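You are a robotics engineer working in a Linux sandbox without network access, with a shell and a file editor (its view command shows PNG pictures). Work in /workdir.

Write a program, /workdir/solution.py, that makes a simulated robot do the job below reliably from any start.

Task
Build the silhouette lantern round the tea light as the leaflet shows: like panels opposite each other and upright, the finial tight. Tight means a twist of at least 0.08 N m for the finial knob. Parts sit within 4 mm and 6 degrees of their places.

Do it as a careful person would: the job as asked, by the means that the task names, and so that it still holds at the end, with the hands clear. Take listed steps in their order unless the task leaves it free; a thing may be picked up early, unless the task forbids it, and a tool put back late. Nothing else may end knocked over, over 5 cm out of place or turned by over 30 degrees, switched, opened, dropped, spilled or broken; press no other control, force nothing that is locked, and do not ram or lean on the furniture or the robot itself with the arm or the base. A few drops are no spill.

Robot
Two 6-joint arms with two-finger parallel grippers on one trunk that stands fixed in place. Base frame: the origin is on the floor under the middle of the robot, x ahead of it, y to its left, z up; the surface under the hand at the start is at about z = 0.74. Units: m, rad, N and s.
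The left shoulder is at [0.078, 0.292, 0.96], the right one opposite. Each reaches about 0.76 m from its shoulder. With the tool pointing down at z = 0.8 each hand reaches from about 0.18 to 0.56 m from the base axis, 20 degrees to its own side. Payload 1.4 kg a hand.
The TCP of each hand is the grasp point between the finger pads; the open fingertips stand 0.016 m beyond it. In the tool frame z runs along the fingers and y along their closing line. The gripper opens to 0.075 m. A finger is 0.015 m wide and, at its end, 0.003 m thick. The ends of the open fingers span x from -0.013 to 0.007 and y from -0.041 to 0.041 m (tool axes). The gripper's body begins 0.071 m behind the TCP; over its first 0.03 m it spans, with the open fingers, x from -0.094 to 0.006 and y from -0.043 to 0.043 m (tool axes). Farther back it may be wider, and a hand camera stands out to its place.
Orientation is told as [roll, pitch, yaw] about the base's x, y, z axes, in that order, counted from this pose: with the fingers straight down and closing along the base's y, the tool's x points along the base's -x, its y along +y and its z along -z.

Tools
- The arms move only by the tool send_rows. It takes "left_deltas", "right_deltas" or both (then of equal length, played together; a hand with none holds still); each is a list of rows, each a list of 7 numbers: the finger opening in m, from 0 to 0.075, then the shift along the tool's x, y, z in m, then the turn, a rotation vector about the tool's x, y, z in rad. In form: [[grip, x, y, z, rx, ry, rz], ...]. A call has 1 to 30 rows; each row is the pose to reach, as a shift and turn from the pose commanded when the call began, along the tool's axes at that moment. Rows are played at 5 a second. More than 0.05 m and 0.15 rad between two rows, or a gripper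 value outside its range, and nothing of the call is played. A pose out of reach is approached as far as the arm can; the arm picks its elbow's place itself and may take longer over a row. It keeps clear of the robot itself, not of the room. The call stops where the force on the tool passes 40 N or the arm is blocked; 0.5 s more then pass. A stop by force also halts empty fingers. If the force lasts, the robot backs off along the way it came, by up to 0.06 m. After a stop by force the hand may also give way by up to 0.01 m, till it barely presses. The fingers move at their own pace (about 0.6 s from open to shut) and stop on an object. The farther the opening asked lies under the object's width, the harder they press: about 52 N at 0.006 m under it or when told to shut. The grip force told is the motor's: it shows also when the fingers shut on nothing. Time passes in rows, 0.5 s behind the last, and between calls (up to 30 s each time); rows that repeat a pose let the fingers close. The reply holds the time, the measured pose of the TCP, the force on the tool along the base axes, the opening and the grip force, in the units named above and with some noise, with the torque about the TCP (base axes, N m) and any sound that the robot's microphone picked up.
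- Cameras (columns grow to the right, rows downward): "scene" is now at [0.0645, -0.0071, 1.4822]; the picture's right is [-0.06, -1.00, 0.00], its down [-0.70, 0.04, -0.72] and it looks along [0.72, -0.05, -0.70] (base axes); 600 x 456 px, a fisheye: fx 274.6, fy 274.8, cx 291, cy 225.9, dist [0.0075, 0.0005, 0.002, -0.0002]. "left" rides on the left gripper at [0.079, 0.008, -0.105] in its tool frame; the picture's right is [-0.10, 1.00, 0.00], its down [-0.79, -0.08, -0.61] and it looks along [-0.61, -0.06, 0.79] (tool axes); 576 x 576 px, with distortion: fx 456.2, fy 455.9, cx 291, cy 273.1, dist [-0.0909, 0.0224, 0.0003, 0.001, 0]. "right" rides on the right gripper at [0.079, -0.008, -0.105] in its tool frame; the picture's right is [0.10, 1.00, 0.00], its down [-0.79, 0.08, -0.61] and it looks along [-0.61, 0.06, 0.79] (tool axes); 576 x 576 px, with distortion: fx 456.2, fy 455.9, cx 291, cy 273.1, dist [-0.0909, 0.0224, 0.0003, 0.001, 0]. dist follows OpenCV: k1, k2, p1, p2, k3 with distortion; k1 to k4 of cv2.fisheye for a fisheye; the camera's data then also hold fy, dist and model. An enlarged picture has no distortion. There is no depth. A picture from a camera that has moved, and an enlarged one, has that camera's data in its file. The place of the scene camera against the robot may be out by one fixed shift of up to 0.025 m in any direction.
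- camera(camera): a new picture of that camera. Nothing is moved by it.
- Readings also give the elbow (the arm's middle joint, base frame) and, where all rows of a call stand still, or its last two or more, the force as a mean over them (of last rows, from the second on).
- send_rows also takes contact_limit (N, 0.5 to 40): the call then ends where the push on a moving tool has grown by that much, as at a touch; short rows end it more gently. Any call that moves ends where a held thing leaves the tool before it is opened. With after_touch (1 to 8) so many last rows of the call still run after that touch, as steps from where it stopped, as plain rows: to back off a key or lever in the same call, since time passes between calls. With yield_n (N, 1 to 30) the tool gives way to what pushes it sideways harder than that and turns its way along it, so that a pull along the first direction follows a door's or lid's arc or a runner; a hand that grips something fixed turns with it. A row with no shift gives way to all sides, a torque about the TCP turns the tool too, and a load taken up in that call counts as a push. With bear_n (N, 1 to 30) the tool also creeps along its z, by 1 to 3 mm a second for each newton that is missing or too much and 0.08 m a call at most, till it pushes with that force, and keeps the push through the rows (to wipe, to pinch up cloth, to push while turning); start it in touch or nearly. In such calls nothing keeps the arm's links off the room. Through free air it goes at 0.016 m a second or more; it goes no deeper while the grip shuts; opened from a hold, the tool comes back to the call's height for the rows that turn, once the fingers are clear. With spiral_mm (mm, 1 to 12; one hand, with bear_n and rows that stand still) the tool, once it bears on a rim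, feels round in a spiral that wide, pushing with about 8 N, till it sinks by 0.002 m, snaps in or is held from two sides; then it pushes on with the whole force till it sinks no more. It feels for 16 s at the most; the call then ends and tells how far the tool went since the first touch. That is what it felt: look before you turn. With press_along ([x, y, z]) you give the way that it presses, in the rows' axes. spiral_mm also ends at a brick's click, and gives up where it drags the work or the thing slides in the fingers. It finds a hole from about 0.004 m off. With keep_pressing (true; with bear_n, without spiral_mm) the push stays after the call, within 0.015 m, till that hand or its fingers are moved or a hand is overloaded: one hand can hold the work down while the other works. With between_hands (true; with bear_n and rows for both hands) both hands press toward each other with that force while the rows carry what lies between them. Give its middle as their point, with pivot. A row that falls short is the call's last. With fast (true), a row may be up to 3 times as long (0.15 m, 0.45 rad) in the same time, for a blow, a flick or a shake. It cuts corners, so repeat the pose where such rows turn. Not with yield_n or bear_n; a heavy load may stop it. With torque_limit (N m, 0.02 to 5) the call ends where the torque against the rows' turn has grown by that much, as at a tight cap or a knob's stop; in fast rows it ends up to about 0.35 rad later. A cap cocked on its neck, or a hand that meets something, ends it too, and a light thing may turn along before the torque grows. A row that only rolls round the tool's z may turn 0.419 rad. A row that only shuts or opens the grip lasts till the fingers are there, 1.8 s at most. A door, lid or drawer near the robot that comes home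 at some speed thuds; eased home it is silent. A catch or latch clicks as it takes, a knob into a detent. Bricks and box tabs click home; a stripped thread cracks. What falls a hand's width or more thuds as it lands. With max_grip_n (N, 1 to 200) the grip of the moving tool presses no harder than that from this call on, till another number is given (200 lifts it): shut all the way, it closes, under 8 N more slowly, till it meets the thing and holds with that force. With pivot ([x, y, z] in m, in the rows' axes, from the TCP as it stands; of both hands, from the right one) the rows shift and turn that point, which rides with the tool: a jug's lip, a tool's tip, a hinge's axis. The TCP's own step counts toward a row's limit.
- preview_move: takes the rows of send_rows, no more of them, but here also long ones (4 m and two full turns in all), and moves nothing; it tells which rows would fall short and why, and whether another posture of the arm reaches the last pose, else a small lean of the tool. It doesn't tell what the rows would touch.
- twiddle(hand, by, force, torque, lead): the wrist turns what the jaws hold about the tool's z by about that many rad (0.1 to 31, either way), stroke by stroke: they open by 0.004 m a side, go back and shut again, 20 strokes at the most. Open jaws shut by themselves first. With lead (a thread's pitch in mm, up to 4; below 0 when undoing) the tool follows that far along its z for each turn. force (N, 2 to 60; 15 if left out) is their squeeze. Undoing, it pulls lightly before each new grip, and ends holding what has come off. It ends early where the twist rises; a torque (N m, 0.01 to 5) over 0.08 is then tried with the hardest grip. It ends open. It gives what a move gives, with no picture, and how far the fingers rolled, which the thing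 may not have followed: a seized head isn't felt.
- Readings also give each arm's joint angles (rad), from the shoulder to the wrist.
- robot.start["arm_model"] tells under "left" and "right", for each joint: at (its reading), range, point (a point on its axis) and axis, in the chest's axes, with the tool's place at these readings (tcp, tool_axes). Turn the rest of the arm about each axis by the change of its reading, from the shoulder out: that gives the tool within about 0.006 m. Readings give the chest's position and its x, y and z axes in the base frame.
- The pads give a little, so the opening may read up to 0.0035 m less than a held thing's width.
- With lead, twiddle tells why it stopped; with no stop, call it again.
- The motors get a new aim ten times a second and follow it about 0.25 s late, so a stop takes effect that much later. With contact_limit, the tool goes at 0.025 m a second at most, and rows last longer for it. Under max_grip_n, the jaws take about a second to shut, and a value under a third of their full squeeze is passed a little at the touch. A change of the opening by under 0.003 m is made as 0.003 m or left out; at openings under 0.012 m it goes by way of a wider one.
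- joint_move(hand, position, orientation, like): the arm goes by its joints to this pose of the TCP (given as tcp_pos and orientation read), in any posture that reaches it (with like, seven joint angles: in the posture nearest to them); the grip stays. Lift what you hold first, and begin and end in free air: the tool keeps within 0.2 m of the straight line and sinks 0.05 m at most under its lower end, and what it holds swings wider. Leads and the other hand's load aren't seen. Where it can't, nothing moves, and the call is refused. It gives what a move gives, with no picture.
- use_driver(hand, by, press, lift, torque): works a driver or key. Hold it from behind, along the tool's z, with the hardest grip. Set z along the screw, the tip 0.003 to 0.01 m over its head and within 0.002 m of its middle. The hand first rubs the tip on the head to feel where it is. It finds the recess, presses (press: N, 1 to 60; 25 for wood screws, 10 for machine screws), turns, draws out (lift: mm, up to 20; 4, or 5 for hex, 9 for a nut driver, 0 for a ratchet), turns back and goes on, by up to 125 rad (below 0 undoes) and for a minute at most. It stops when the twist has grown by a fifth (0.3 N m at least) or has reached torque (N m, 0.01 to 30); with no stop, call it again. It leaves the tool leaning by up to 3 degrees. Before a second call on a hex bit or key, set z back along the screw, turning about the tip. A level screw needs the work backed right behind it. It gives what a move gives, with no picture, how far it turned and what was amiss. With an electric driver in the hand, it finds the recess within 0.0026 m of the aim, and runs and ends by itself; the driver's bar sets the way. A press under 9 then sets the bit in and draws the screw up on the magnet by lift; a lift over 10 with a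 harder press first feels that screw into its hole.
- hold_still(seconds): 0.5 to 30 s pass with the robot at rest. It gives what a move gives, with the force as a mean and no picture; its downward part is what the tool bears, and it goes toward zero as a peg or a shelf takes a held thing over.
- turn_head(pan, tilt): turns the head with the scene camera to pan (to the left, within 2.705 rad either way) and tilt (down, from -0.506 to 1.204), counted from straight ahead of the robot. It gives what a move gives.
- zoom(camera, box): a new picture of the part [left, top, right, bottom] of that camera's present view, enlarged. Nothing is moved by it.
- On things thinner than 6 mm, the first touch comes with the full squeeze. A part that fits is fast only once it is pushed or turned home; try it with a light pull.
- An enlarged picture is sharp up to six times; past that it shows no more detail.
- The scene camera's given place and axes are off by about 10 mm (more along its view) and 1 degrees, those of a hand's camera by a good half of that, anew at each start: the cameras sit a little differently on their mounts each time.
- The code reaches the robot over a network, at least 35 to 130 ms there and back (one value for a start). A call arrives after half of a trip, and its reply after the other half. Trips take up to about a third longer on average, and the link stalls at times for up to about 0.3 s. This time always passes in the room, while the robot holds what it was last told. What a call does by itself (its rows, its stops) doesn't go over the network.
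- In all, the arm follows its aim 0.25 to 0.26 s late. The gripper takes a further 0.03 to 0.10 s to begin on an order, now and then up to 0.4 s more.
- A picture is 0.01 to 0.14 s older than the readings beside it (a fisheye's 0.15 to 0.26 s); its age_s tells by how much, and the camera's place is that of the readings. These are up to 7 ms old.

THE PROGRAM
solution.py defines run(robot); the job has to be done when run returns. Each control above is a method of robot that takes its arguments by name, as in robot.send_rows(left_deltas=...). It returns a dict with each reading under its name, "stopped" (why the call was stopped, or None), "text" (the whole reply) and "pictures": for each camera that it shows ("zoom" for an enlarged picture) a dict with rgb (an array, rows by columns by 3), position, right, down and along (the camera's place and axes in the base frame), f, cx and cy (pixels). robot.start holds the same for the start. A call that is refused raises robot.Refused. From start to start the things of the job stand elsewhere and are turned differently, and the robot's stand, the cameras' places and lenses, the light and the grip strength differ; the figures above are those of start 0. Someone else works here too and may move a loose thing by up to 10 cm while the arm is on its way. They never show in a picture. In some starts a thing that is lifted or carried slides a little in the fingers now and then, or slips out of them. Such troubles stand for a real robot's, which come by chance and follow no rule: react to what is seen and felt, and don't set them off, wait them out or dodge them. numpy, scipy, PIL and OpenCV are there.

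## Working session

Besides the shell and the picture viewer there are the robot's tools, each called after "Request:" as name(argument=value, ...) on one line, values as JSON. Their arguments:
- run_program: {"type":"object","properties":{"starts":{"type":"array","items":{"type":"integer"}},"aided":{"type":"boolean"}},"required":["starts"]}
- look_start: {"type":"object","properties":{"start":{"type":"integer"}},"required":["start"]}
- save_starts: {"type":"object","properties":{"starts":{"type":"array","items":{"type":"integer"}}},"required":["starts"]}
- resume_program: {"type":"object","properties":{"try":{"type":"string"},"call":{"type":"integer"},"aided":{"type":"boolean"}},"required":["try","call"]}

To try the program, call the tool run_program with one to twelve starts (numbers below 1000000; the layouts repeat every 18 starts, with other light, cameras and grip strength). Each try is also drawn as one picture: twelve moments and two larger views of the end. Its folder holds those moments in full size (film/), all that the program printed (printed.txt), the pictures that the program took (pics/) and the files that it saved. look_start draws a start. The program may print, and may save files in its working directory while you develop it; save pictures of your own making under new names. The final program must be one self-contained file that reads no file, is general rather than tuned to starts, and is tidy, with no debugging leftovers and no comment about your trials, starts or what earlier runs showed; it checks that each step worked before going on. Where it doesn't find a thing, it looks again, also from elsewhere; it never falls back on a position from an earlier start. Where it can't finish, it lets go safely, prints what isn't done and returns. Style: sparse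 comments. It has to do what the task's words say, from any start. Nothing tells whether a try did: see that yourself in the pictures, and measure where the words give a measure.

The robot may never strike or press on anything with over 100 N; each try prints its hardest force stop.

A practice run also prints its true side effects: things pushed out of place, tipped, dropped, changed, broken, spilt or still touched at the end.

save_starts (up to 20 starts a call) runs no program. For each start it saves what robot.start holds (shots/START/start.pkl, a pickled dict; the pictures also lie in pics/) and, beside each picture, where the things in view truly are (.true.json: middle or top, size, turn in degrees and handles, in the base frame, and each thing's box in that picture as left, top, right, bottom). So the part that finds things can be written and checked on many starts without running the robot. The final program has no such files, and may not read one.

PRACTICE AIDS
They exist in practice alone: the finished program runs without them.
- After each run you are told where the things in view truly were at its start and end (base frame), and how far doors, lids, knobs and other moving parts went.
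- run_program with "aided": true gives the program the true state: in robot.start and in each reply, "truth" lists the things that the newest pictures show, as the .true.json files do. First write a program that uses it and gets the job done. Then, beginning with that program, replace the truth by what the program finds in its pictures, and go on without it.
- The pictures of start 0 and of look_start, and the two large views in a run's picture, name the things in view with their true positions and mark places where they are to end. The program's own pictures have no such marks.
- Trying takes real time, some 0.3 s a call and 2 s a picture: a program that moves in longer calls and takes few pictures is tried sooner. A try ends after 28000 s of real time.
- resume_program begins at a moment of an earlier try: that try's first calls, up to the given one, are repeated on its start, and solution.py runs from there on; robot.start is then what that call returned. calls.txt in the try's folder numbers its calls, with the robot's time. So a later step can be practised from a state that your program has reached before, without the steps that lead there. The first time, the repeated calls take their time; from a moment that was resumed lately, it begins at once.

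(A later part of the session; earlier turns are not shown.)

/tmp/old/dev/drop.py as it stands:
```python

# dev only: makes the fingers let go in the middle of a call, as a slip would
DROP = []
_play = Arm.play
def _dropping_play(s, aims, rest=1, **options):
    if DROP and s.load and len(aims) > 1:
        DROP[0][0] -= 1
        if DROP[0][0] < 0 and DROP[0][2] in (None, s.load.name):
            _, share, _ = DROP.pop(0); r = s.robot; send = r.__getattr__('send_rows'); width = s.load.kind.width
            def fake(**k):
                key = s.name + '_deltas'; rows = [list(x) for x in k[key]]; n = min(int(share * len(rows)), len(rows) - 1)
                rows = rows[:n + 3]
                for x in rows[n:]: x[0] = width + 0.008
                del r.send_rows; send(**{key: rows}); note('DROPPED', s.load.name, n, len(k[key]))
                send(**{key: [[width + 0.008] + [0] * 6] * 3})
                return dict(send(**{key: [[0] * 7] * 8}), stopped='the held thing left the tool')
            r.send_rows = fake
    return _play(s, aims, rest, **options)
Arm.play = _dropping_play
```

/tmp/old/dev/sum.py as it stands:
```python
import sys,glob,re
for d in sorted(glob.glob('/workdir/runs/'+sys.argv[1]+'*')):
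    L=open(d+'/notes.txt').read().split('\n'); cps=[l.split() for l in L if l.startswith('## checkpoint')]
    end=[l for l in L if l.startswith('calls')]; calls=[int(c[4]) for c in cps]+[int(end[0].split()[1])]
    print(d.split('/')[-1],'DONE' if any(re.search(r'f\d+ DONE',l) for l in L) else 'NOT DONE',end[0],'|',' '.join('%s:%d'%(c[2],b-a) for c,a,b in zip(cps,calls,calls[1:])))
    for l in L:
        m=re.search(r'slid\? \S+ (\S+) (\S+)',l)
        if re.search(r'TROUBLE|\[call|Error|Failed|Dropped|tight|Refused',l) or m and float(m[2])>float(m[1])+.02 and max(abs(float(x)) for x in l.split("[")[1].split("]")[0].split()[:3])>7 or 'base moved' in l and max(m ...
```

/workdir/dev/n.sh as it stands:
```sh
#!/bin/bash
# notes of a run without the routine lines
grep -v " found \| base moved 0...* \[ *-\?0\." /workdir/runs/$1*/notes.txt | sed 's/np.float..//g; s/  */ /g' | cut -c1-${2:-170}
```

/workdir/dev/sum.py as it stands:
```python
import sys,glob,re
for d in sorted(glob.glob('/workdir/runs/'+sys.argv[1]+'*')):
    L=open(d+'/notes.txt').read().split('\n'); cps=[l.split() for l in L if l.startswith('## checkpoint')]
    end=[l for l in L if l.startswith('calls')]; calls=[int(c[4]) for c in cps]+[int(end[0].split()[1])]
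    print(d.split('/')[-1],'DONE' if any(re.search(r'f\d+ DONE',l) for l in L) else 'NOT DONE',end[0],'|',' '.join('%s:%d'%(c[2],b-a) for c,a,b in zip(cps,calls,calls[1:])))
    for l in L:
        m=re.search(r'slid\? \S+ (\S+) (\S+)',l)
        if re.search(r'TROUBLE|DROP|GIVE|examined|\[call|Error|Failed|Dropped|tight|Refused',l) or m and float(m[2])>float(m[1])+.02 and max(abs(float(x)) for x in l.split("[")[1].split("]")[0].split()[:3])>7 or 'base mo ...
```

Request:
run_program(starts=[213,108,109,110,111,112])

```text
start 213: the program ran to its end; ended at 1081 s after 620 calls; force stops 0; side effects: none; picture: runs/047_start213/film.png
truly, at the start (base frame, m): battery tea light middle [0.36, 0.136, 0.766], turned 162.0 degrees; corner post middle [0.427, 0.198, 0.803], turned -90.0 degrees; corner post middle [0.427, 0.153, 0.803], turned -90.0 degrees; corner post middle [0.427, 0.108, 0.803], turned -90.0 degrees; corner post middle [0.427, 0.063, 0.803], turned -90.0 degrees; fir tree panel middle [0.455, -0.22, 0.792], turned -90.0 degrees; butterfly panel middle [0.455, -0.32, 0.792], turned -90.0 degrees; fir tree panel middle [0.365, -0.32, 0.792], turned -90.0 degrees; butterfly panel middle [0.365, -0.22, 0.792], turned -90.0 degrees; lantern roof middle [0.287, -0.234, 0.776], turned 78.0 degrees; finial knob middle [0.365, 0.08, 0.764], turned 95.0 degrees; lantern base middle [0.372, -0.07, 0.765], turned -90.0 degrees; green job board middle [0.342, -0.07, 0.756], turned -90.0 degrees; lantern leaflet middle [0.646, -0.162, 0.873], turned -99.0 degrees
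truly, at the end (base frame, m): corner post middle [0.408, -0.105, 0.809], turned -90.0 degrees; corner post middle [0.336, -0.105, 0.809], turned 180.0 degrees; corner post middle [0.335, -0.033, 0.809], turned -90.0 degrees; fir tree panel middle [0.335, -0.069, 0.818], turned 90.0 degrees; butterfly panel middle [0.371, -0.105, 0.818], turned 180.0 degrees; lantern roof middle [0.372, -0.07, 0.883], turned 0.0 degrees; finial knob middle [0.372, -0.07, 0.92], turned 106.0 degrees; pendant box middle [0.372, -0.76, 0.749], turned -86.0 degrees; wax tin middle [0.462, -0.76, 0.748], turned -90.0 degrees
 618 f348 DONE 1070.2

start 108: the program ran to its end; ended at 1059 s after 600 calls; force stops 0; side effects: none; picture: runs/047_start108/film.png
truly, at the start (base frame, m): battery tea light middle [0.37, 0.319, 0.766], turned 70.0 degrees; corner post middle [0.427, 0.298, 0.803], turned -90.0 degrees; corner post middle [0.427, 0.253, 0.803], turned -90.0 degrees; corner post middle [0.427, 0.208, 0.803], turned -90.0 degrees; corner post middle [0.427, 0.163, 0.803], turned -90.0 degrees; fir tree panel middle [0.455, -0.12, 0.792], turned -90.0 degrees; butterfly panel middle [0.455, -0.22, 0.792], turned -90.0 degrees; fir tree panel middle [0.365, -0.22, 0.792], turned -90.0 degrees; butterfly panel middle [0.365, -0.12, 0.792], turned -90.0 degrees; lantern roof middle [0.279, -0.175, 0.776], turned 60.0 degrees; finial knob middle [0.251, 0.195, 0.764], turned 125.0 degrees; lantern base middle [0.372, 0.03, 0.765], turned -90.0 degrees; green job board middle [0.342, 0.03, 0.756], turned -90.0 degrees; pendant box middle [0.372, -0.66, 0.749], turned -86.0 degrees; wax tin middle [0.462, -0.66, 0.748], turned -90.0 degrees; lantern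 leaflet middle [0.639, 0.001, 0.873], turned -82.0 degrees
truly, at the end (base frame, m): battery tea light middle [0.372, 0.031, 0.792], turned -140.0 degrees; corner post middle [0.408, -0.005, 0.809], turned 180.0 degrees; corner post middle [0.408, 0.067, 0.809], turned 180.0 degrees; corner post middle [0.336, -0.006, 0.809], turned 89.0 degrees; corner post middle [0.336, 0.067, 0.809], turned -90.0 degrees; fir tree panel middle [0.336, 0.031, 0.818], turned -91.0 degrees; butterfly panel middle [0.371, -0.006, 0.818], turned 179.0 degrees; lantern roof middle [0.371, 0.03, 0.883], turned 90.0 degrees; finial knob middle [0.371, 0.03, 0.92], turned -165.0 degrees; pendant box middle [0.372, -0.66, 0.749], turned -86.0 degrees; wax tin middle [0.462, -0.66, 0.748], turned -90.0 degrees
 598 f345 DONE 1047.6

start 109: the program ran to its end; ended at 1217 s after 701 calls; force stops 0; side effects: none; picture: runs/047_start109/film.png
truly, at the start (base frame, m): battery tea light middle [0.335, 0.122, 0.766], turned 175.0 degrees; corner post middle [0.477, 0.297, 0.803], turned -90.0 degrees; corner post middle [0.477, 0.252, 0.803], turned -90.0 degrees; corner post middle [0.477, 0.207, 0.803], turned -90.0 degrees; corner post middle [0.477, 0.162, 0.803], turned -90.0 degrees; fir tree panel middle [0.505, -0.12, 0.792], turned -90.0 degrees; butterfly panel middle [0.505, -0.22, 0.792], turned -90.0 degrees; fir tree panel middle [0.415, -0.22, 0.792], turned -90.0 degrees; butterfly panel middle [0.415, -0.12, 0.792], turned -90.0 degrees; lantern roof middle [0.316, -0.115, 0.776], turned 6.0 degrees; finial knob middle [0.283, 0.01, 0.764], turned 174.0 degrees; pendant box middle [0.422, -0.66, 0.749], turned -86.0 degrees; wax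 tin middle [0.512, -0.66, 0.748], turned -90.0 degrees
truly, at the end (base frame, m): corner post middle [0.458, -0.006, 0.809], turned 0.0 degrees; corner post middle [0.386, -0.006, 0.809], turned 89.0 degrees; corner post middle [0.386, 0.066, 0.809], turned -1.0 degrees; fir tree panel middle [0.386, 0.031, 0.818], turned -90.0 degrees; butterfly panel middle [0.421, -0.006, 0.818], turned 180.0 degrees; lantern roof middle [0.422, 0.03, 0.883], turned -1.0 degrees; finial knob middle [0.422, 0.03, 0.92], turned -132.0 degrees; pendant box middle [0.422, -0.66, 0.749], turned -86.0 degrees; wax tin middle [0.512, -0.66, 0.748], turned -90.0 degrees
 699 f455 DONE 1205.2

start 110: the program ran to its end; ended at 1186 s after 671 calls; force stops 0; side effects: none; picture: runs/047_start110/film.png
truly, at the start (base frame, m): battery tea light middle [0.358, 0.041, 0.766], turned -167.0 degrees; corner post middle [0.527, 0.297, 0.803], turned -90.0 degrees; corner post middle [0.527, 0.252, 0.803], turned -90.0 degrees; corner post middle [0.527, 0.207, 0.803], turned -90.0 degrees; corner post middle [0.527, 0.162, 0.803], turned -90.0 degrees; fir tree panel middle [0.555, -0.12, 0.792], turned -90.0 degrees; butterfly panel middle [0.555, -0.22, 0.792], turned -90.0 degrees; fir tree panel middle [0.465, -0.22, 0.792], turned -90.0 degrees; butterfly panel middle [0.465, -0.12, 0.792], turned -90.0 degrees; lantern roof middle [0.376, -0.211, 0.776], turned 66.0 degrees; finial knob middle [0.487, 0.244, 0.764], turned -68.0 degrees; pendant box middle [0.472, -0.66, 0.749], turned -86.0 degrees
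truly, at the end (base frame, m): corner post middle [0.508, -0.006, 0.809], turned -91.0 degrees; corner post middle [0.436, -0.006, 0.809], turned -91.0 degrees; corner post middle [0.436, 0.066, 0.809], turned 179.0 degrees; fir tree panel middle [0.436, 0.031, 0.818], turned -90.0 degrees; butterfly panel middle [0.471, -0.006, 0.818], turned 179.0 degrees; lantern roof middle [0.471, 0.029, 0.883], turned 90.0 degrees; finial knob middle [0.471, 0.029, 0.92], turned -58.0 degrees; pendant box middle [0.472, -0.66, 0.749], turned -86.0 degrees; wax tin middle [0.562, -0.66, 0.748], turned -90.0 degrees
 669 f437 DONE 1174.9

start 111: the program ran to its end; ended at 1236 s after 697 calls; force stops 0; side effects: none; picture: runs/047_start111/film.png
truly, at the start (base frame, m): battery tea light middle [0.337, 0.4, 0.766], turned -70.0 degrees; corner post middle [0.427, 0.347, 0.803], turned -90.0 degrees; corner post middle [0.427, 0.302, 0.803], turned -90.0 degrees; corner post middle [0.427, 0.257, 0.803], turned -90.0 degrees; corner post middle [0.427, 0.212, 0.803], turned -90.0 degrees; fir tree panel middle [0.455, -0.07, 0.792], turned -90.0 degrees; butterfly panel middle [0.455, -0.17, 0.792], turned -90.0 degrees; fir tree panel middle [0.365, -0.17, 0.792], turned -90.0 degrees; butterfly panel middle [0.365, -0.07, 0.792], turned -90.0 degrees; lantern roof middle [0.28, -0.055, 0.776], turned -179.0 degrees; finial knob middle [0.263, 0.059, 0.764], turned -65.0 degrees; lantern base middle [0.372, 0.08, 0.765], turned -90.0 degrees; green job board middle [0.342, 0.08, 0.756], turned -90.0 degrees; pendant box middle [0.372, -0.61, 0.749], turned -86.0 degrees; wax tin middle [0.462, -0.61, 0.748], turned -90.0 degrees; lantern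 leaflet middle [0.638, 0.052, 0.873], turned -99.0 degrees
truly, at the end (base frame, m): battery tea light middle [0.372, 0.08, 0.792], turned 170.0 degrees; corner post middle [0.408, 0.044, 0.809], turned 179.0 degrees; corner post middle [0.408, 0.116, 0.809], turned 180.0 degrees; corner post middle [0.336, 0.044, 0.809], turned 89.0 degrees; corner post middle [0.336, 0.116, 0.809], turned 179.0 degrees; fir tree panel middle [0.336, 0.081, 0.818], turned -91.0 degrees; butterfly panel middle [0.371, 0.044, 0.818], turned 179.0 degrees; lantern roof middle [0.372, 0.08, 0.883], turned -90.0 degrees; finial knob middle [0.372, 0.08, 0.92], turned 66.0 degrees; pendant box middle [0.372, -0.61, 0.749], turned -86.0 degrees; wax tin middle [0.462, -0.61, 0.748], turned -90.0 degrees; green job board middle [0.342, 0.08, 0.756], turned -90.0 degrees; lantern base middle [0.372, 0.08, 0.765], turned -90.0 degrees
 695 f446 DONE 1223.3

start 112: the program ran to its end; ended at 1298 s after 704 calls; force stops 0; side effects: none; picture: runs/047_start112/film.png
truly, at the start (base frame, m): battery tea light middle [0.338, 0.155, 0.766], turned -35.0 degrees; corner post middle [0.427, 0.198, 0.803], turned -90.0 degrees; corner post middle [0.427, 0.153, 0.803], turned -90.0 degrees; corner post middle [0.427, 0.108, 0.803], turned -90.0 degrees; corner post middle [0.427, 0.063, 0.803], turned -90.0 degrees; fir tree panel middle [0.455, -0.22, 0.792], turned -90.0 degrees; butterfly panel middle [0.455, -0.32, 0.792], turned -90.0 degrees; fir tree panel middle [0.365, -0.32, 0.792], turned -90.0 degrees; butterfly panel middle [0.365, -0.22, 0.792], turned -90.0 degrees; lantern roof middle [0.267, -0.26, 0.776], turned -90.0 degrees; finial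 knob middle [0.284, 0.192, 0.764], turned -103.0 degrees; lantern base middle [0.372, -0.07, 0.765], turned -90.0 degrees; green job board middle [0.342, -0.07, 0.756], turned -90.0 degrees; lantern leaflet middle [0.644, -0.128, 0.873], turned -87.0 degrees
truly, at the end (base frame, m): battery tea light middle [0.372, -0.069, 0.792], turned 112.0 degrees; corner post middle [0.408, -0.105, 0.809], turned -90.0 degrees; corner post middle [0.408, -0.033, 0.809], turned -90.0 degrees; corner post middle [0.336, -0.106, 0.809], turned 0.0 degrees; corner post middle [0.336, -0.033, 0.809], turned 180.0 degrees; fir tree panel middle [0.336, -0.069, 0.818], turned 89.0 degrees; butterfly panel middle [0.371, -0.105, 0.818], turned 180.0 degrees; lantern roof middle [0.372, -0.07, 0.883], turned 0.0 degrees; finial knob middle [0.372, -0.07, 0.92], turned -18.0 degrees; pendant box middle [0.372, -0.76, 0.749], turned -86.0 degrees
 702 f368 DONE 1287.3
```

```bash
cd /workdir && python3 dev/sum.py 047 | cut -c1-220
```

```text
047_start108 DONE calls 600 cpu 183 fits 345 | 0:25 1:37 2:38 3:32 4:34 5:47 6:36 7:47 8:44 9:30 10:167
     587 f327 tight [0.   0.   0.24 0.3 ] 0.07
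047_start109 DONE calls 701 cpu 205 fits 455 | 0:35 1:38 2:34 3:36 4:33 5:54 6:110 7:43 8:51 9:25 10:179
     688 f437 tight [0.   0.   0.24 0.36] 0.07
047_start110 DONE calls 671 cpu 193 fits 437 | 0:25 1:39 2:34 3:32 4:34 5:46 6:48 7:66 8:44 9:32 10:209
     658 f419 tight [0.   0.   0.19 0.35] 0.06
047_start111 DONE calls 697 cpu 213 fits 446 | 0:24 1:34 2:37 3:34 4:32 5:47 6:79 7:93 8:49 9:27 10:178
     684 f432 tight [0.   0.   0.2  0.31 0.26] 0.09
047_start112 DONE calls 704 cpu 286 fits 368 | 0:17 0+:46 1:32 2:29 3:28 3+:47 4:32 5:46 6:46 7:37 8:39 9:26 10:28 10+:189
      65 f26 TROUBLE the tea light isn't where it was
      89 f32 examined tea light [np.float64(0.79), np.float64(0.73)] [-123.6  210.4  -25.7] 1.0
       [call 196 send_rows] stopped in row 6 (left hand): the held thing left the tool; the commanded pose is now the measured one | stopped in row 6 (left hand): the held thing left the tool; the commanded pose is now t
     196 f87 TROUBLE the post has slipped out of the fingers
     221 f92 examined post [np.float64(0.84), np.float64(0.72)] [ 56.4 177.9 -26.2] 1.0
       [call 497 send_rows] stopped in row 7 (left hand): the held thing left the tool; the commanded pose is now the measured one | stopped in row 7 (left hand): the held thing left the tool; the commanded pose is now t
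     497 f258 TROUBLE the finial has slipped out of the fingers
     524 f263 examined finial [np.float64(0.89), np.float64(0.83)] [-84.3 262.5 -26.5] 1.0
     691 f356 tight [0.   0.   0.18 0.32 0.38] 0.08
047_start213 DONE calls 620 cpu 191 fits 348 | 0:23 1:36 2:34 3:53 4:34 5:44 6:42 7:44 8:36 9:28 10:184
     607 f336 tight [0.   0.   0.17 0.47 0.36] 0.07
```

View /workdir/runs/047_start213/film.png

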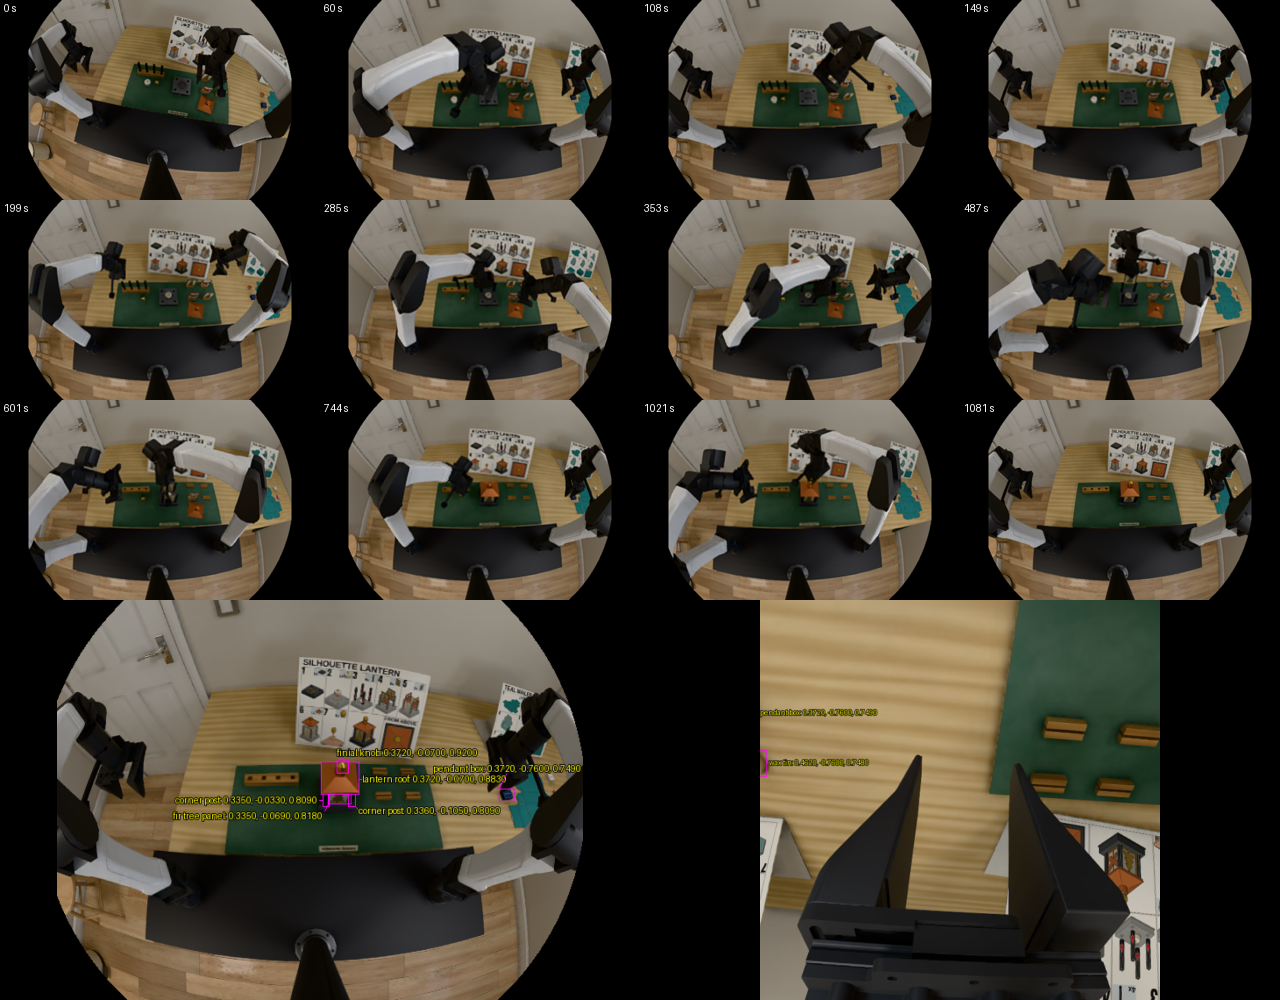

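Request:
run_program(starts=[113,114,115,116,117,130,131,132,133,134])

```text
start 113: the program ran to its end; ended at 1085 s after 626 calls; force stops 0; side effects: none; picture: runs/048_start113/film.png
truly, at the start (base frame, m): battery tea light middle [0.37, 0.314, 0.766], turned 94.0 degrees; corner post middle [0.427, 0.348, 0.803], turned -90.0 degrees; corner post middle [0.427, 0.303, 0.803], turned -90.0 degrees; corner post middle [0.427, 0.258, 0.803], turned -90.0 degrees; corner post middle [0.427, 0.213, 0.803], turned -90.0 degrees; fir tree panel middle [0.455, -0.07, 0.792], turned -90.0 degrees; butterfly panel middle [0.455, -0.17, 0.792], turned -90.0 degrees; fir tree panel middle [0.365, -0.17, 0.792], turned -90.0 degrees; butterfly panel middle [0.365, -0.07, 0.792], turned -90.0 degrees; lantern roof middle [0.276, -0.182, 0.776], turned -73.0 degrees; finial knob middle [0.248, 0.173, 0.764], turned -66.0 degrees; lantern base middle [0.372, 0.08, 0.765], turned -90.0 degrees; green job board middle [0.342, 0.08, 0.756], turned -90.0 degrees; lantern leaflet middle [0.637, 0.132, 0.873], turned -98.0 degrees
truly, at the end (base frame, m): battery tea light middle [0.372, 0.081, 0.792], turned -176.0 degrees; corner post middle [0.408, 0.045, 0.809], turned 180.0 degrees; corner post middle [0.408, 0.117, 0.809], turned 180.0 degrees; corner post middle [0.336, 0.045, 0.809], turned -180.0 degrees; corner post middle [0.335, 0.117, 0.809], turned 180.0 degrees; fir tree panel middle [0.408, 0.081, 0.818], turned -90.0 degrees; fir tree panel middle [0.335, 0.081, 0.818], turned -90.0 degrees; butterfly panel middle [0.371, 0.045, 0.818], turned -180.0 degrees; lantern roof middle [0.371, 0.081, 0.883], turned -180.0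 degrees; finial knob middle [0.371, 0.081, 0.92], turned -26.0 degrees; pendant box middle [0.372, -0.61, 0.749], turned -86.0 degrees; wax tin middle [0.462, -0.61, 0.748], turned -90.0 degrees; lantern base middle [0.372, 0.081, 0.765], turned -90.0 degrees; green job board middle [0.342, 0.08, 0.756], turned -90.0 degrees
 624 f354 DONE 1073.6

start 114: the program ran to its end; ended at 1100 s after 631 calls; force stops 0; side effects: none; picture: runs/048_start114/film.png
truly, at the start (base frame, m): battery tea light middle [0.369, 0.085, 0.766], turned -98.0 degrees; corner post middle [0.527, 0.298, 0.803], turned -90.0 degrees; corner post middle [0.527, 0.253, 0.803], turned -90.0 degrees; corner post middle [0.527, 0.208, 0.803], turned -90.0 degrees; corner post middle [0.527, 0.163, 0.803], turned -90.0 degrees; fir tree panel middle [0.555, -0.12, 0.792], turned -90.0 degrees; butterfly panel middle [0.555, -0.22, 0.792], turned -90.0 degrees; fir tree panel middle [0.465, -0.22, 0.792], turned -90.0 degrees; butterfly panel middle [0.465, -0.12, 0.792], turned -90.0 degrees; lantern roof middle [0.38, -0.116, 0.776], turned -52.0 degrees; finial knob middle [0.384, 0.289, 0.764], turned 16.0 degrees; pendant box middle [0.472, -0.66, 0.749], turned -86.0 degrees
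truly, at the end (base frame, m): corner post middle [0.508, -0.006, 0.809], turned -91.0 degrees; corner post middle [0.435, -0.006, 0.809], turned -90.0 degrees; corner post middle [0.436, 0.066, 0.809], turned 90.0 degrees; fir tree panel middle [0.436, 0.031, 0.818], turned -91.0 degrees; butterfly panel middle [0.471, -0.006, 0.818], turned 179.0 degrees; lantern roof middle [0.471, 0.03, 0.883], turned -91.0 degrees; finial knob middle [0.471, 0.03, 0.92], turned 23.0 degrees; pendant box middle [0.472, -0.66, 0.749], turned -86.0 degrees; wax tin middle [0.562, -0.66, 0.748], turned -90.0 degrees
 629 f410 DONE 1089.1

start 115: the program ran to its end; ended at 1217 s after 675 calls; force stops 0; side effects: none; picture: runs/048_start115/film.png
truly, at the start (base frame, m): battery tea light middle [0.552, 0.125, 0.763], turned 52.0 degrees; corner post middle [0.477, 0.147, 0.803], turned -90.0 degrees; corner post middle [0.477, 0.102, 0.803], turned -90.0 degrees; corner post middle [0.477, 0.057, 0.803], turned -90.0 degrees; corner post middle [0.477, 0.012, 0.803], turned -90.0 degrees; fir tree panel middle [0.505, -0.27, 0.792], turned -90.0 degrees; butterfly panel middle [0.505, -0.37, 0.792], turned -90.0 degrees; fir tree panel middle [0.415, -0.37, 0.792], turned -90.0 degrees; butterfly panel middle [0.415, -0.27, 0.792], turned -90.0 degrees; lantern roof middle [0.329, -0.265, 0.776], turned -5.0 degrees; finial knob middle [0.519, 0.198, 0.764], turned 64.0 degrees; lantern base middle [0.422, -0.12, 0.765], turned -90.0 degrees; green job board middle [0.392, -0.12, 0.756], turned -90.0 degrees; lantern leaflet middle [0.669, -0.212, 0.873], turned -91.0 degrees
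truly, at the end (base frame, m): battery tea light middle [0.421, -0.12, 0.792], turned -25.0 degrees; corner post middle [0.458, -0.156, 0.809], turned -90.0 degrees; corner post middle [0.386, -0.156, 0.809], turned 179.0 degrees; corner post middle [0.386, -0.084, 0.809], turned -91.0 degrees; fir tree panel middle [0.386, -0.119, 0.818], turned 89.0 degrees; butterfly panel middle [0.421, -0.156, 0.818], turned 179.0 degrees; lantern roof middle [0.422, -0.12, 0.883], turned 90.0 degrees; finial knob middle [0.422, -0.12, 0.92], turned 91.0 degrees; lantern base middle [0.422, -0.12, 0.765], turned -90.0 degrees; green job board middle [0.392, -0.12, 0.756], turned -90.0 degrees
 673 f416 DONE 1206.6

start 116: the program ran to its end; ended at 1164 s after 668 calls; force stops 0; side effects: none; picture: runs/048_start116/film.png
truly, at the start (base frame, m): battery tea light middle [0.336, 0.246, 0.766], turned 131.0 degrees; corner post middle [0.427, 0.248, 0.803], turned -90.0 degrees; corner post middle [0.427, 0.203, 0.803], turned -90.0 degrees; corner post middle [0.427, 0.158, 0.803], turned -90.0 degrees; corner post middle [0.427, 0.113, 0.803], turned -90.0 degrees; fir tree panel middle [0.455, -0.17, 0.792], turned -90.0 degrees; butterfly panel middle [0.455, -0.27, 0.792], turned -90.0 degrees; fir tree panel middle [0.365, -0.27, 0.792], turned -90.0 degrees; butterfly panel middle [0.365, -0.17, 0.792], turned -90.0 degrees; lantern roof middle [0.267, -0.21, 0.776], turned -90.0 degrees; finial knob middle [0.241, -0.024, 0.764], turned -84.0 degrees; pendant box middle [0.372, -0.71, 0.749], turned -86.0 degrees; wax tin middle [0.462, -0.71, 0.748], turned -90.0 degrees
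truly, at the end (base frame, m): battery tea light middle [0.371, -0.019, 0.792], turned -79.0 degrees; corner post middle [0.408, -0.055, 0.809], turned 0.0 degrees; corner post middle [0.408, 0.017, 0.809], turned 90.0 degrees; corner post middle [0.336, -0.055, 0.809], turned -180.0 degrees; corner post middle [0.335, 0.017, 0.809], turned 180.0 degrees; fir tree panel middle [0.335, -0.019, 0.818], turned -90.0 degrees; lantern roof middle [0.372, -0.02, 0.883], turned -180.0 degrees; finial knob middle [0.372, -0.02, 0.92], turned -12.0 degrees; pendant box middle [0.372, -0.71, 0.749], turned -86.0 degrees; wax tin middle [0.462, -0.71, 0.748], turned -90.0 degrees
 666 f393 DONE 1152.8

start 117: the program ran to its end; ended at 1137 s after 649 calls; force stops 0; side effects: none; picture: runs/048_start117/film.png
truly, at the start (base frame, m): battery tea light middle [0.277, 0.203, 0.766], turned -79.0 degrees; corner post middle [0.427, 0.298, 0.803], turned -90.0 degrees; corner post middle [0.427, 0.253, 0.803], turned -90.0 degrees; corner post middle [0.427, 0.208, 0.803], turned -90.0 degrees; corner post middle [0.427, 0.163, 0.803], turned -90.0 degrees; fir tree panel middle [0.455, -0.12, 0.792], turned -90.0 degrees; butterfly panel middle [0.455, -0.22, 0.792], turned -90.0 degrees; fir tree panel middle [0.365, -0.22, 0.792], turned -90.0 degrees; butterfly panel middle [0.365, -0.12, 0.792], turned -90.0 degrees; lantern roof middle [0.269, -0.174, 0.776], turned 165.0 degrees; finial knob middle [0.311, 0.129, 0.764], turned -39.0 degrees; lantern base middle [0.372, 0.03, 0.765], turned -90.0 degrees; green job board middle [0.342, 0.03, 0.756], turned -90.0 degrees; pendant box middle [0.372, -0.66, 0.749], turned -86.0 degrees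; wax tin middle [0.462, -0.66, 0.748], turned -90.0 degrees; lantern leaflet middle [0.644, -0.088, 0.873], turned -101.0 degrees
truly, at the end (base frame, m): battery tea light middle [0.371, 0.031, 0.792], turned 175.0 degrees; corner post middle [0.408, -0.006, 0.809], turned 179.0 degrees; corner post middle [0.408, 0.066, 0.809], turned 179.0 degrees; corner post middle [0.336, -0.006, 0.809], turned 90.0 degrees; corner post middle [0.336, 0.066, 0.809], turned -91.0 degrees; fir tree panel middle [0.408, 0.029, 0.818], turned -91.0 degrees; butterfly panel middle [0.372, 0.067, 0.818], turned 180.0 degrees; fir tree panel middle [0.336, 0.031, 0.818], turned -90.0 degrees; butterfly panel middle [0.371, -0.006, 0.818], turned 179.0 degrees; lantern roof middle [0.372, 0.03, 0.883], turned 90.0 degrees; finial knob middle [0.372, 0.03, 0.92], turned -48.0 degrees; pendant box middle [0.372, -0.66, 0.749], turned -86.0 degrees; wax tin middle [0.462, -0.66, 0.748], turned -90.0 degrees
 647 f382 DONE 1125.1

start 130: the program ran to its end; ended at 1104 s after 647 calls; force stops 0; side effects: none; picture: runs/048_start130/film.png
truly, at the start (base frame, m): battery tea light middle [0.338, 0.155, 0.766], turned -35.0 degrees; corner post middle [0.427, 0.198, 0.803], turned -90.0 degrees; corner post middle [0.427, 0.153, 0.803], turned -90.0 degrees; corner post middle [0.427, 0.108, 0.803], turned -90.0 degrees; corner post middle [0.427, 0.063, 0.803], turned -90.0 degrees; fir tree panel middle [0.455, -0.22, 0.792], turned -90.0 degrees; butterfly panel middle [0.455, -0.32, 0.792], turned -90.0 degrees; fir tree panel middle [0.365, -0.32, 0.792], turned -90.0 degrees; butterfly panel middle [0.365, -0.22, 0.792], turned -90.0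 degrees; lantern roof middle [0.267, -0.26, 0.776], turned -90.0 degrees; finial knob middle [0.284, 0.192, 0.764], turned -103.0 degrees; lantern base middle [0.372, -0.07, 0.765], turned -90.0 degrees; green job board middle [0.342, -0.07, 0.756], turned -90.0 degrees; lantern leaflet middle [0.644, -0.128, 0.873], turned -87.0 degrees
truly, at the end (base frame, m): battery tea light middle [0.371, -0.068, 0.792], turned -95.0 degrees; corner post middle [0.408, -0.105, 0.809], turned -90.0 degrees; corner post middle [0.408, -0.033, 0.809], turned -90.0 degrees; corner post middle [0.336, -0.105, 0.809], turned -90.0 degrees; corner post middle [0.335, -0.033, 0.809], turned 180.0 degrees; fir tree panel middle [0.336, -0.068, 0.818], turned 90.0 degrees; butterfly panel middle [0.371, -0.105, 0.818], turned 179.0 degrees; lantern roof middle [0.372, -0.069, 0.883], turned 0.0 degrees; finial knob middle [0.372, -0.069, 0.92], turned -47.0 degrees; pendant box middle [0.372, -0.76, 0.749], turned -86.0 degrees
 645 f374 DONE 1093.3

start 131: the program ran to its end; ended at 1218 s after 694 calls; force stops 0; side effects: none; picture: runs/048_start131/film.png
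truly, at the start (base frame, m): battery tea light middle [0.37, 0.314, 0.766], turned 94.0 degrees; corner post middle [0.427, 0.347, 0.803], turned -90.0 degrees; corner post middle [0.427, 0.302, 0.803], turned -90.0 degrees; corner post middle [0.427, 0.257, 0.803], turned -90.0 degrees; corner post middle [0.427, 0.212, 0.803], turned -90.0 degrees; fir tree panel middle [0.455, -0.07, 0.792], turned -90.0 degrees; butterfly panel middle [0.455, -0.17, 0.792], turned -90.0 degrees; fir tree panel middle [0.365, -0.17, 0.792], turned -90.0 degrees; butterfly panel middle [0.365, -0.07, 0.792], turned -90.0 degrees; lantern roof middle [0.276, -0.182, 0.776], turned -73.0 degrees; finial knob middle [0.248, 0.173, 0.764], turned -66.0 degrees; pendant box middle [0.372, -0.61, 0.749], turned -86.0 degrees; wax tin middle [0.462, -0.61, 0.748], turned -90.0 degrees
truly, at the end (base frame, m): battery tea light middle [0.372, 0.081, 0.792], turned -176.0 degrees; corner post middle [0.408, 0.044, 0.809], turned 180.0 degrees; corner post middle [0.408, 0.116, 0.809], turned 179.0 degrees; corner post middle [0.336, 0.044, 0.809], turned 90.0 degrees; corner post middle [0.336, 0.116, 0.809], turned -91.0 degrees; fir tree panel middle [0.336, 0.081, 0.818], turned -90.0 degrees; butterfly panel middle [0.371, 0.044, 0.818], turned 179.0 degrees; lantern roof middle [0.372, 0.08, 0.883], turned 90.0 degrees; finial knob middle [0.372, 0.08, 0.92], turned -11.0 degrees; pendant box middle [0.372, -0.61, 0.749], turned -86.0 degrees; wax tin middle [0.462, -0.61, 0.748], turned -90.0 degrees; green job board middle [0.342, 0.08, 0.756], turned -90.0 degrees; lantern base middle [0.372, 0.08, 0.765], turned -90.0 degrees
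 692 f408 DONE 1206.8

start 132: the program ran to its end; ended at 1137 s after 656 calls; force stops 0; side effects: none; picture: runs/048_start132/film.png
truly, at the start (base frame, m): battery tea light middle [0.369, 0.085, 0.766], turned -98.0 degrees; corner post middle [0.527, 0.297, 0.803], turned -90.0 degrees; corner post middle [0.527, 0.252, 0.803], turned -90.0 degrees; corner post middle [0.527, 0.207, 0.803], turned -90.0 degrees; corner post middle [0.527, 0.162, 0.803], turned -90.0 degrees; fir tree panel middle [0.555, -0.12, 0.792], turned -90.0 degrees; butterfly panel middle [0.555, -0.22, 0.792], turned -90.0 degrees; fir tree panel middle [0.465, -0.22, 0.792], turned -90.0 degrees; butterfly panel middle [0.465, -0.12, 0.792], turned -90.0 degrees; lantern roof middle [0.38, -0.116, 0.776], turned -52.0 degrees; finial knob middle [0.384, 0.289, 0.764], turned 16.0 degrees; pendant box middle [0.472, -0.66, 0.749], turned -86.0 degrees
truly, at the end (base frame, m): corner post middle [0.508, -0.006, 0.809], turned -1.0 degrees; corner post middle [0.435, -0.006, 0.809], turned 179.0 degrees; corner post middle [0.435, 0.067, 0.809], turned 90.0 degrees; fir tree panel middle [0.435, 0.031, 0.818], turned -91.0 degrees; butterfly panel middle [0.471, -0.006, 0.818], turned 180.0 degrees; lantern roof middle [0.472, 0.03, 0.883], turned 0.0 degrees; finial knob middle [0.472, 0.03, 0.92], turned 27.0 degrees; pendant box middle [0.472, -0.66, 0.749], turned -86.0 degrees; wax tin middle [0.562, -0.66, 0.748], turned -90.0 degrees
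 654 f425 DONE 1126.8

start 133: the program ran to its end; ended at 1187 s after 673 calls; force stops 0; side effects: none; picture: runs/048_start133/film.png
truly, at the start (base frame, m): battery tea light middle [0.552, 0.125, 0.763], turned 52.0 degrees; corner post middle [0.477, 0.147, 0.803], turned -90.0 degrees; corner post middle [0.477, 0.102, 0.803], turned -90.0 degrees; corner post middle [0.477, 0.057, 0.803], turned -90.0 degrees; corner post middle [0.477, 0.012, 0.803], turned -90.0 degrees; fir tree panel middle [0.505, -0.27, 0.792], turned -90.0 degrees; butterfly panel middle [0.505, -0.37, 0.792], turned -90.0 degrees; fir tree panel middle [0.415, -0.37, 0.792], turned -90.0 degrees; butterfly panel middle [0.415, -0.27, 0.792], turned -90.0 degrees; lantern roof middle [0.329, -0.265, 0.776], turned -5.0 degrees; finial knob middle [0.519, 0.198, 0.764], turned 64.0 degrees; lantern base middle [0.422, -0.12, 0.765], turned -90.0 degrees; green job board middle [0.392, -0.12, 0.756], turned -90.0 degrees; lantern leaflet middle [0.669, -0.212, 0.873], turned -91.0 degrees
truly, at the end (base frame, m): corner post middle [0.457, -0.155, 0.809], turned -90.0 degrees; corner post middle [0.385, -0.155, 0.809], turned 179.0 degrees; corner post middle [0.385, -0.083, 0.809], turned -91.0 degrees; fir tree panel middle [0.385, -0.119, 0.818], turned 89.0 degrees; butterfly panel middle [0.421, -0.155, 0.818], turned 179.0 degrees; lantern roof middle [0.422, -0.119, 0.883], turned 90.0 degrees; finial knob middle [0.422, -0.119, 0.92], turned 91.0 degrees; lantern base middle [0.421, -0.119, 0.765], turned -90.0 degrees; green job board middle [0.392, -0.12, 0.756], turned -90.0 degrees
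 671 f405 DONE 1176.2

start 134: the program ran to its end; ended at 1181 s after 686 calls; force stops 0; side effects: none; picture: runs/048_start134/film.png
truly, at the start (base frame, m): battery tea light middle [0.336, 0.246, 0.766], turned 131.0 degrees; corner post middle [0.427, 0.248, 0.803], turned -90.0 degrees; corner post middle [0.427, 0.203, 0.803], turned -90.0 degrees; corner post middle [0.427, 0.158, 0.803], turned -90.0 degrees; corner post middle [0.427, 0.113, 0.803], turned -90.0 degrees; fir tree panel middle [0.455, -0.17, 0.792], turned -90.0 degrees; butterfly panel middle [0.455, -0.27, 0.792], turned -90.0 degrees; fir tree panel middle [0.365, -0.27, 0.792], turned -90.0 degrees; butterfly panel middle [0.365, -0.17, 0.792], turned -90.0 degrees; lantern roof middle [0.267, -0.21, 0.776], turned -90.0 degrees; finial knob middle [0.241, -0.024, 0.764], turned -84.0 degrees; lantern base middle [0.372, -0.02, 0.765], turned -90.0 degrees; green job board middle [0.342, -0.02, 0.756], turned -90.0 degrees; lantern leaflet middle [0.635, -0.052, 0.873], turned -96.0 degrees
truly, at the end (base frame, m): battery tea light middle [0.371, -0.019, 0.792], turned -120.0 degrees; corner post middle [0.407, -0.056, 0.809], turned -1.0 degrees; corner post middle [0.408, 0.017, 0.809], turned 89.0 degrees; corner post middle [0.335, -0.056, 0.809], turned 180.0 degrees; corner post middle [0.335, 0.017, 0.809], turned 179.0 degrees; fir tree panel middle [0.335, -0.019, 0.818], turned -91.0 degrees; lantern roof middle [0.372, -0.02, 0.883], turned 0.0 degrees; finial knob middle [0.372, -0.02, 0.92], turned -118.0 degrees; pendant box middle [0.372, -0.71, 0.749], turned -86.0 degrees; wax tin middle [0.462, -0.71, 0.748], turned -90.0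 degrees
 684 f406 DONE 1168.6
```

```bash
cd /workdir && python3 dev/sum.py 048 | cut -c1-170; ls runs/048_start113; grep -il "tight\|turned\|went" runs/048_start113/*.txt runs/048_start113/*.json 2>/dev/null
```

```text
048_start113 DONE calls 626 cpu 190 fits 354 | 0:29 1:34 2:35 3:32 4:36 5:44 6:42 7:44 8:42 9:43 10:182
     613 f342 tight [0.   0.   0.18 0.29 0.28] 0.07
048_start114 DONE calls 631 cpu 193 fits 410 | 0:24 1:39 2:33 3:34 4:30 5:49 6:42 7:40 8:34 9:37 10:207
     618 f392 tight [0.   0.   0.07 0.08 0.14 0.23 0.28] 0.08
048_start115 DONE calls 675 cpu 226 fits 416 | 0:69 1:34 2:36 3:37 4:33 5:50 6:43 7:41 8:45 9:34 10:190
      85 f30 examined tea light [np.float64(0.23), np.float64(0.25)] [-159.4  -30.4  -12.4] -0.27
      91 f35 examined tea light [np.float64(0.28), np.float64(0.31)] [-159.8   28.9  -11.2] -0.38
      99 f61 examined tea light [np.float64(0.83), np.float64(0.77)] [122.7 248.  -28.7] 0.92
     662 f402 tight [0.   0.   0.17 0.35 0.22] 0.08
048_start116 DONE calls 668 cpu 205 fits 393 | 0:26 1:37 2:36 3:38 4:36 5:50 6:44 7:44 8:48 8+:32 9:31 10:184
     402 f237 TROUBLE the panel isn't seen in the hand
     655 f375 tight [0.   0.   0.23 0.24] 0.08
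048_start117 DONE calls 649 cpu 201 fits 382 | 0:27 1:35 2:34 3:44 4:41 5:39 6:46 7:46 8:45 9:27 10:18 10+:184
     451 f263 TROUBLE the finial isn't where it was
     471 f268 examined finial [np.float64(0.92), np.float64(0.86)] [ -1.3 167.8 -26.8] 1.0
     636 f364 tight [0.   0.   0.23 0.36] 0.07
048_start130 DONE calls 647 cpu 195 fits 374 | 0:28 1:32 2:35 3:42 4:35 5:47 6:45 7:46 8:66 9:28 10:181
     634 f358 tight [0.   0.   0.2  0.28] 0.06
048_start131 DONE calls 694 cpu 218 fits 408 | 0:28 1:36 2:32 3:33 4:32 5:44 6:54 7:78 8:46 9:17 9+:41 10:190
     449 f287 TROUBLE the roof isn't where it was
     472 f293 examined roof [np.float64(0.84), np.float64(0.78)] [-115.  -203.6  -25. ] 1.0
     681 f390 tight [0.   0.   0.25 0.3 ] 0.08
048_start132 DONE calls 656 cpu 197 fits 425 | 0:34 1:32 2:38 3:35 4:31 5:54 6:40 7:38 8:54 9:33 10:205
     643 f407 tight [0.   0.   0.06 0.1  0.16 0.3  0.36] 0.07
048_start133 DONE calls 673 cpu 229 fits 405 | 0:65 1:39 2:37 3:40 4:34 5:48 6:65 7:38 8:40 9:24 10:181
      84 f30 examined tea light [np.float64(0.2), np.float64(0.29)] [-153.6   24.8  -16.2] 0.16
      90 f35 examined tea light [np.float64(0.31), np.float64(0.35)] [-161.6  -23.4  -10.5] -0.37
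      98 f61 examined tea light [np.float64(0.84), np.float64(0.78)] [130.  244.8 -29.4] 0.92
     660 f393 tight [0.   0.   0.24 0.36] 0.09
048_start134 DONE calls 686 cpu 243 fits 406 | 0:17 0+:45 1:32 2:33 3:53 4:36 5:57 6:49 7:44 8:43 9:30 10:184
      66 f26 TROUBLE the tea light isn't where it was
      86 f32 examined tea light [np.float64(0.78), np.float64(0.71)] [-110.7  297.3  -26. ] 1.0
     669 f382 tight [0.   0.   0.25 0.26] 0.08
calls.txt
film
film.png
log.pkl
notes.txt
pano12.png
pics
printed.txt
solution.py
runs/048_start113/notes.txt
```

```bash
cd /workdir && for d in runs/047_* runs/048_*; do echo "${d##*_}: $(grep ' straighten ' $d/notes.txt | sed 's/.*straighten//' | tr -s ' ' | tr '\n' ' ')"; done | cut -c1-200; dev/n.sh 048_start116 140 | sed -n '/^ *39[0-9] /,/^ *41[0-9] /p' | head -30
```

```text
start108:  [-0.3 -0. -0. -0. -0. 63.6]  [ 0.7 0.9 -0. -0. -0. 1.1]  [ 0.37 0.42 -0. -0. -0. -0.7 ] 
start109:  [ 0.2 0.3 -0. 0. -0. 63.4]  [-0.8 0.6 -0. 0. -0. 6.6]  [-0.4 0.5 -0. 0. -0. 5.9] 
start110:  [ 0.1 -0.2 -0. 0. -0. 61.6]  [ 0.2 0.7 -0. 0. -0. -2. ]  [ 0.1 0.2 -0. -0. -0. -4. ] 
start111:  [-0.2 0.3 -0. 0. -0. 65.6]  [-0.4 0.4 -0. 0. -0. -3.8]  [-0.4 0.1 -0. 0. -0. -5.4] 
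start112:  [ 0.4 -0.2 -0. 0. 0. 65.4]  [ 0.1 0.7 -0. 0. 0. 5. ]  [ 0.1 0.5 -0. -0. 0. 3.2] 
start213:  [ 0.1 -0.3 -0. -0. 0. 64.3]  [-0.5 0.2 -0. -0. 0. 1.3]  [-0.55 0.31 -0. -0. 0. -0.08] 
start113:  [-0.1 0.8 -0. 0. -0. 65.7]  [ 0.31 -0.9 -0. 0. -0. -0.08]  [ 0.19 -0.65 -0. 0. -0. -0.98] 
start114:  [-0.6 -0.7 -0. 0. -0. 60.8]  [ 0.7 -0.1 -0. 0. -0. 2.3]  [ 0.6 0.1 -0. 0. -0. 3.3] 
start115:  [ 0. -0.9 -0. -0. 0. 60.8]  [-0.46 0.49 -0. -0. 0. -0.36]  [-0.3 0.5 -0. -0. 0. -3.3] 
start116:  [ 0.8 -1.1 -0. 0. 0. 64.9]  [ 0.44 -0.7 -0. 0. -0. 0.64]  [ 0.3 -0.2 -0. -0. -0. 1.4] 
start117:  [ 0.1 -0.4 -0. 0. -0. 64.9]  [-0.6 0.1 -0. -0. -0. -3. ]  [-0.7 -0.2 -0. -0. -0. -4.3] 
start130:  [ 0. -0. -0. -0. 0. 63.4]  [-0.44 -0.23 -0. -0. 0. -0.47]  [-0.35 -0.46 -0. 0. 0. -0.63] 
start131:  [ 0. -0.3 -0. 0. -0. 63.8]  [-0.4 -0.1 -0. 0. 0. 7.9]  [-0.7 -1. 0. -0. 0. 9.2] 
start132:  [-0.4 -0. -0. 0. -0. 63.6]  [-0. 1.1 -0. 0. -0. 0.8]  [-0.12 0.93 -0. 0. -0. 0.51] 
start133:  [ 0.3 0.1 -0. 0. 0. 63.4]  [ 0.02 -0.65 -0. 0. 0. -0.4 ]  [-0.1 -0.7 -0. 0. 0. -6.2] 
start134:  [ 0.1 -0.1 -0. -0. -0. 65.5]  [-0.7 -1.4 -0. -0. -0. 4.7]  [-0.6 -1.5 -0. 0. -0. -3. ]  [-0.2 0.3 -0. 0. 0. -2.6] 
 392 f227 hook [-34.3 -0.7 78.6] tops [-35.1 0.3] [38.6 0. ] [0.85 0.91 0.9 ]
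 396 f230 centred [-31.7 0.4 77.6] tops [-36.8 -0.4] [35.4 -0.5] [0.85 0.92 0.85]
 399 f233 centred [-31.5 0.3 44.7] tops [-36.6 -0.2] [35.4 -0.2] [0.77 0.93 0.88]
 402 f237 slid? slid 0.56 0.58 [-0.03 -0.08 0.05] [ 1.5 -0.6 15.1 3.7 -70.4 1.1]
 402 f237 TROUBLE the panel isn't seen in the hand
 421 f237 base moved [-0.9 0.7 -0. -0. 0. 2.7]
## checkpoint 8+ call 421 t 697.0
 425 f238 watch 74 0.42 0.84
 427 f242 slid? slid 0.59 0.66 [ 0.09 -0.66 0.33] [ -0.3 0.2 -13.4 -2. 3. 2.4]
 430 f246 slid? slid 0.65 0.66 [-0.05 -0.38 -0.36] [ 0.1 0.2 -6. 0.6 0.7 2.7]
 430 f246 line up [-0.2 0.8 1.1] [9.8 1. 1. ] 0.78
 434 f250 slid? slid 0.62 0.65 [ 0. -0.1 -1.2] [ 0.3 0.1 -5.1 -0.4 -3. 2.8]
 434 f250 hook [-32.2 0. 75.3] tops [-37.7 -1. ] [35.4 -0.9] [0.8 0.88 0.86]
 438 f253 hook [-36.5 -2. 81.4] tops [-34.6 0.1] [38.6 1.1] [0.84 0.9 0.87]
 442 f256 centred [-32.1 0.2 77.4] tops [-36.9 -0.5] [35.5 -0.7] [0.84 0.88 0.9 ]
 445 f259 centred [-32.2 0.8 46.7] tops [-36.5 -0.4] [35.8 -0.9] [0.77 0.91 0.83]
 453 f265 confirm panel 0.91 [ -0. 1.3 0.2 3. -12.4 1.2]
## checkpoint 9 call 453 t 750.8
 456 f266 spot roof 0.86 [ 0.2 0.8 0.5 -1.7 1.5 3.8]
 459 f266 take right 0.0 [-2. 0.5 -1.3 -1.2 -2.2 -4.2] 0.0271
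 463 f267 watch 35 0.84 0.8
 471 f273 line up [ 0.4 -2.1 -2.3] [-7.5 -0.8 -0.7] 0.84
 475 f276 line up [-0.3 -0.4 -1.1] [-1.2 1.1 1.2] 0.83
 479 f279 roof round [ 0.3 0.2 0.4 0.7 2.5 -1.6]
 484 f282 confirm roof 0.86 [ 0.2 -1.1 -0.2 10.7 0.8 -5.2]
## checkpoint 10 call 484 t 799.0
 488 f283 spot finial 0.87 [ 4.7 -0.3 1.1 -0.4 -4. -0. ]
 492 f283 take left 20.0 [-0.2 0.4 0.5 1.9 -2.3 -1.1] 0.025
 497 f284 watch 29 0.67 0.94
 508 f298 line up [-2.4 3.4 -3.5] [11.6 16.3 -4.7] 0.86
```

```bash
cd /workdir && cat dev/drop.py; cat /tmp/d.py; cat build.sh
```

```text
# dev only: makes the fingers let go in the middle of a call, as a slip would. DROP rows: [step, nth play with load, share]
DROP = []
_play = Arm.play
CUR = [0]
_drop_attempt = Job.attempt
def _attempt_noting_step(s, step):
    CUR[0] = s.steps.index(step)
    if not DROP and globals().get('RANDOM') and not STATES.get('drops'):
        rng = np.random.default_rng(); STATES['drops'] = (0, b'')
        for group in RANDOM: DROP.append([int(rng.choice(group)), int(rng.random() < .65), rng.uniform(.15, .95)])
        note('DROPS', DROP)
    return _drop_attempt(s, step)
Job.attempt = _attempt_noting_step
def _dropping_play(s, aims, rest=1, **options):
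    if DROP and s.load and len(aims) > 1 and DROP[0][0] == CUR[0]:
        DROP[0][1] -= 1
        if DROP[0][1] < 0:
            _, _, share = DROP.pop(0); r = s.robot; send = r.__getattr__('send_rows'); width = s.load.kind.width
            def fake(**k):
                key = s.name + '_deltas'; rows = [list(x) for x in k[key]]; n = min(int(share * len(rows)), len(rows) - 1)
                rows = rows[:n + 3]
                for x in rows[n:]: x[0] = width + 0.008
                TRUE[:] = [(s, s.command @ twist(np.array(rows[-1][1:])), s.motors), (s.twin, s.twin.command, s.twin.aim)]
                del r.send_rows; send(**{key: rows}); note('DROPPED', s.load.name, n, len(k[key]))
                send(**{key: [[width + 0.008] + [0] * 6] * 3})
                return dict(send(**{key: [[0] * 7] * 8}), stopped='the held thing left the tool')
            r.send_rows = fake
    try: return _play(s, aims, rest, **options)
    finally:
        for a, command, aim in TRUE: a.command, a.aim = command, a.inverse(command, a.motors)
        TRUE.clear()
TRUE = []
Arm.play = _dropping_play
RANDOM = [[5,6,7,8],[9],[10]]
#!/bin/bash
# ./build.sh            -> final solution.py ; ./build.sh exp.py -> dev build with harness + experiment
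cd /workdir
if [ -z "$1" ]; then cat src/*.py | grep -v '^ *note(' > solution.py; else cat src/*.py dev/harness.py "$@" > solution.py; fi
python3 -m py_compile solution.py && wc -l solution.py
```

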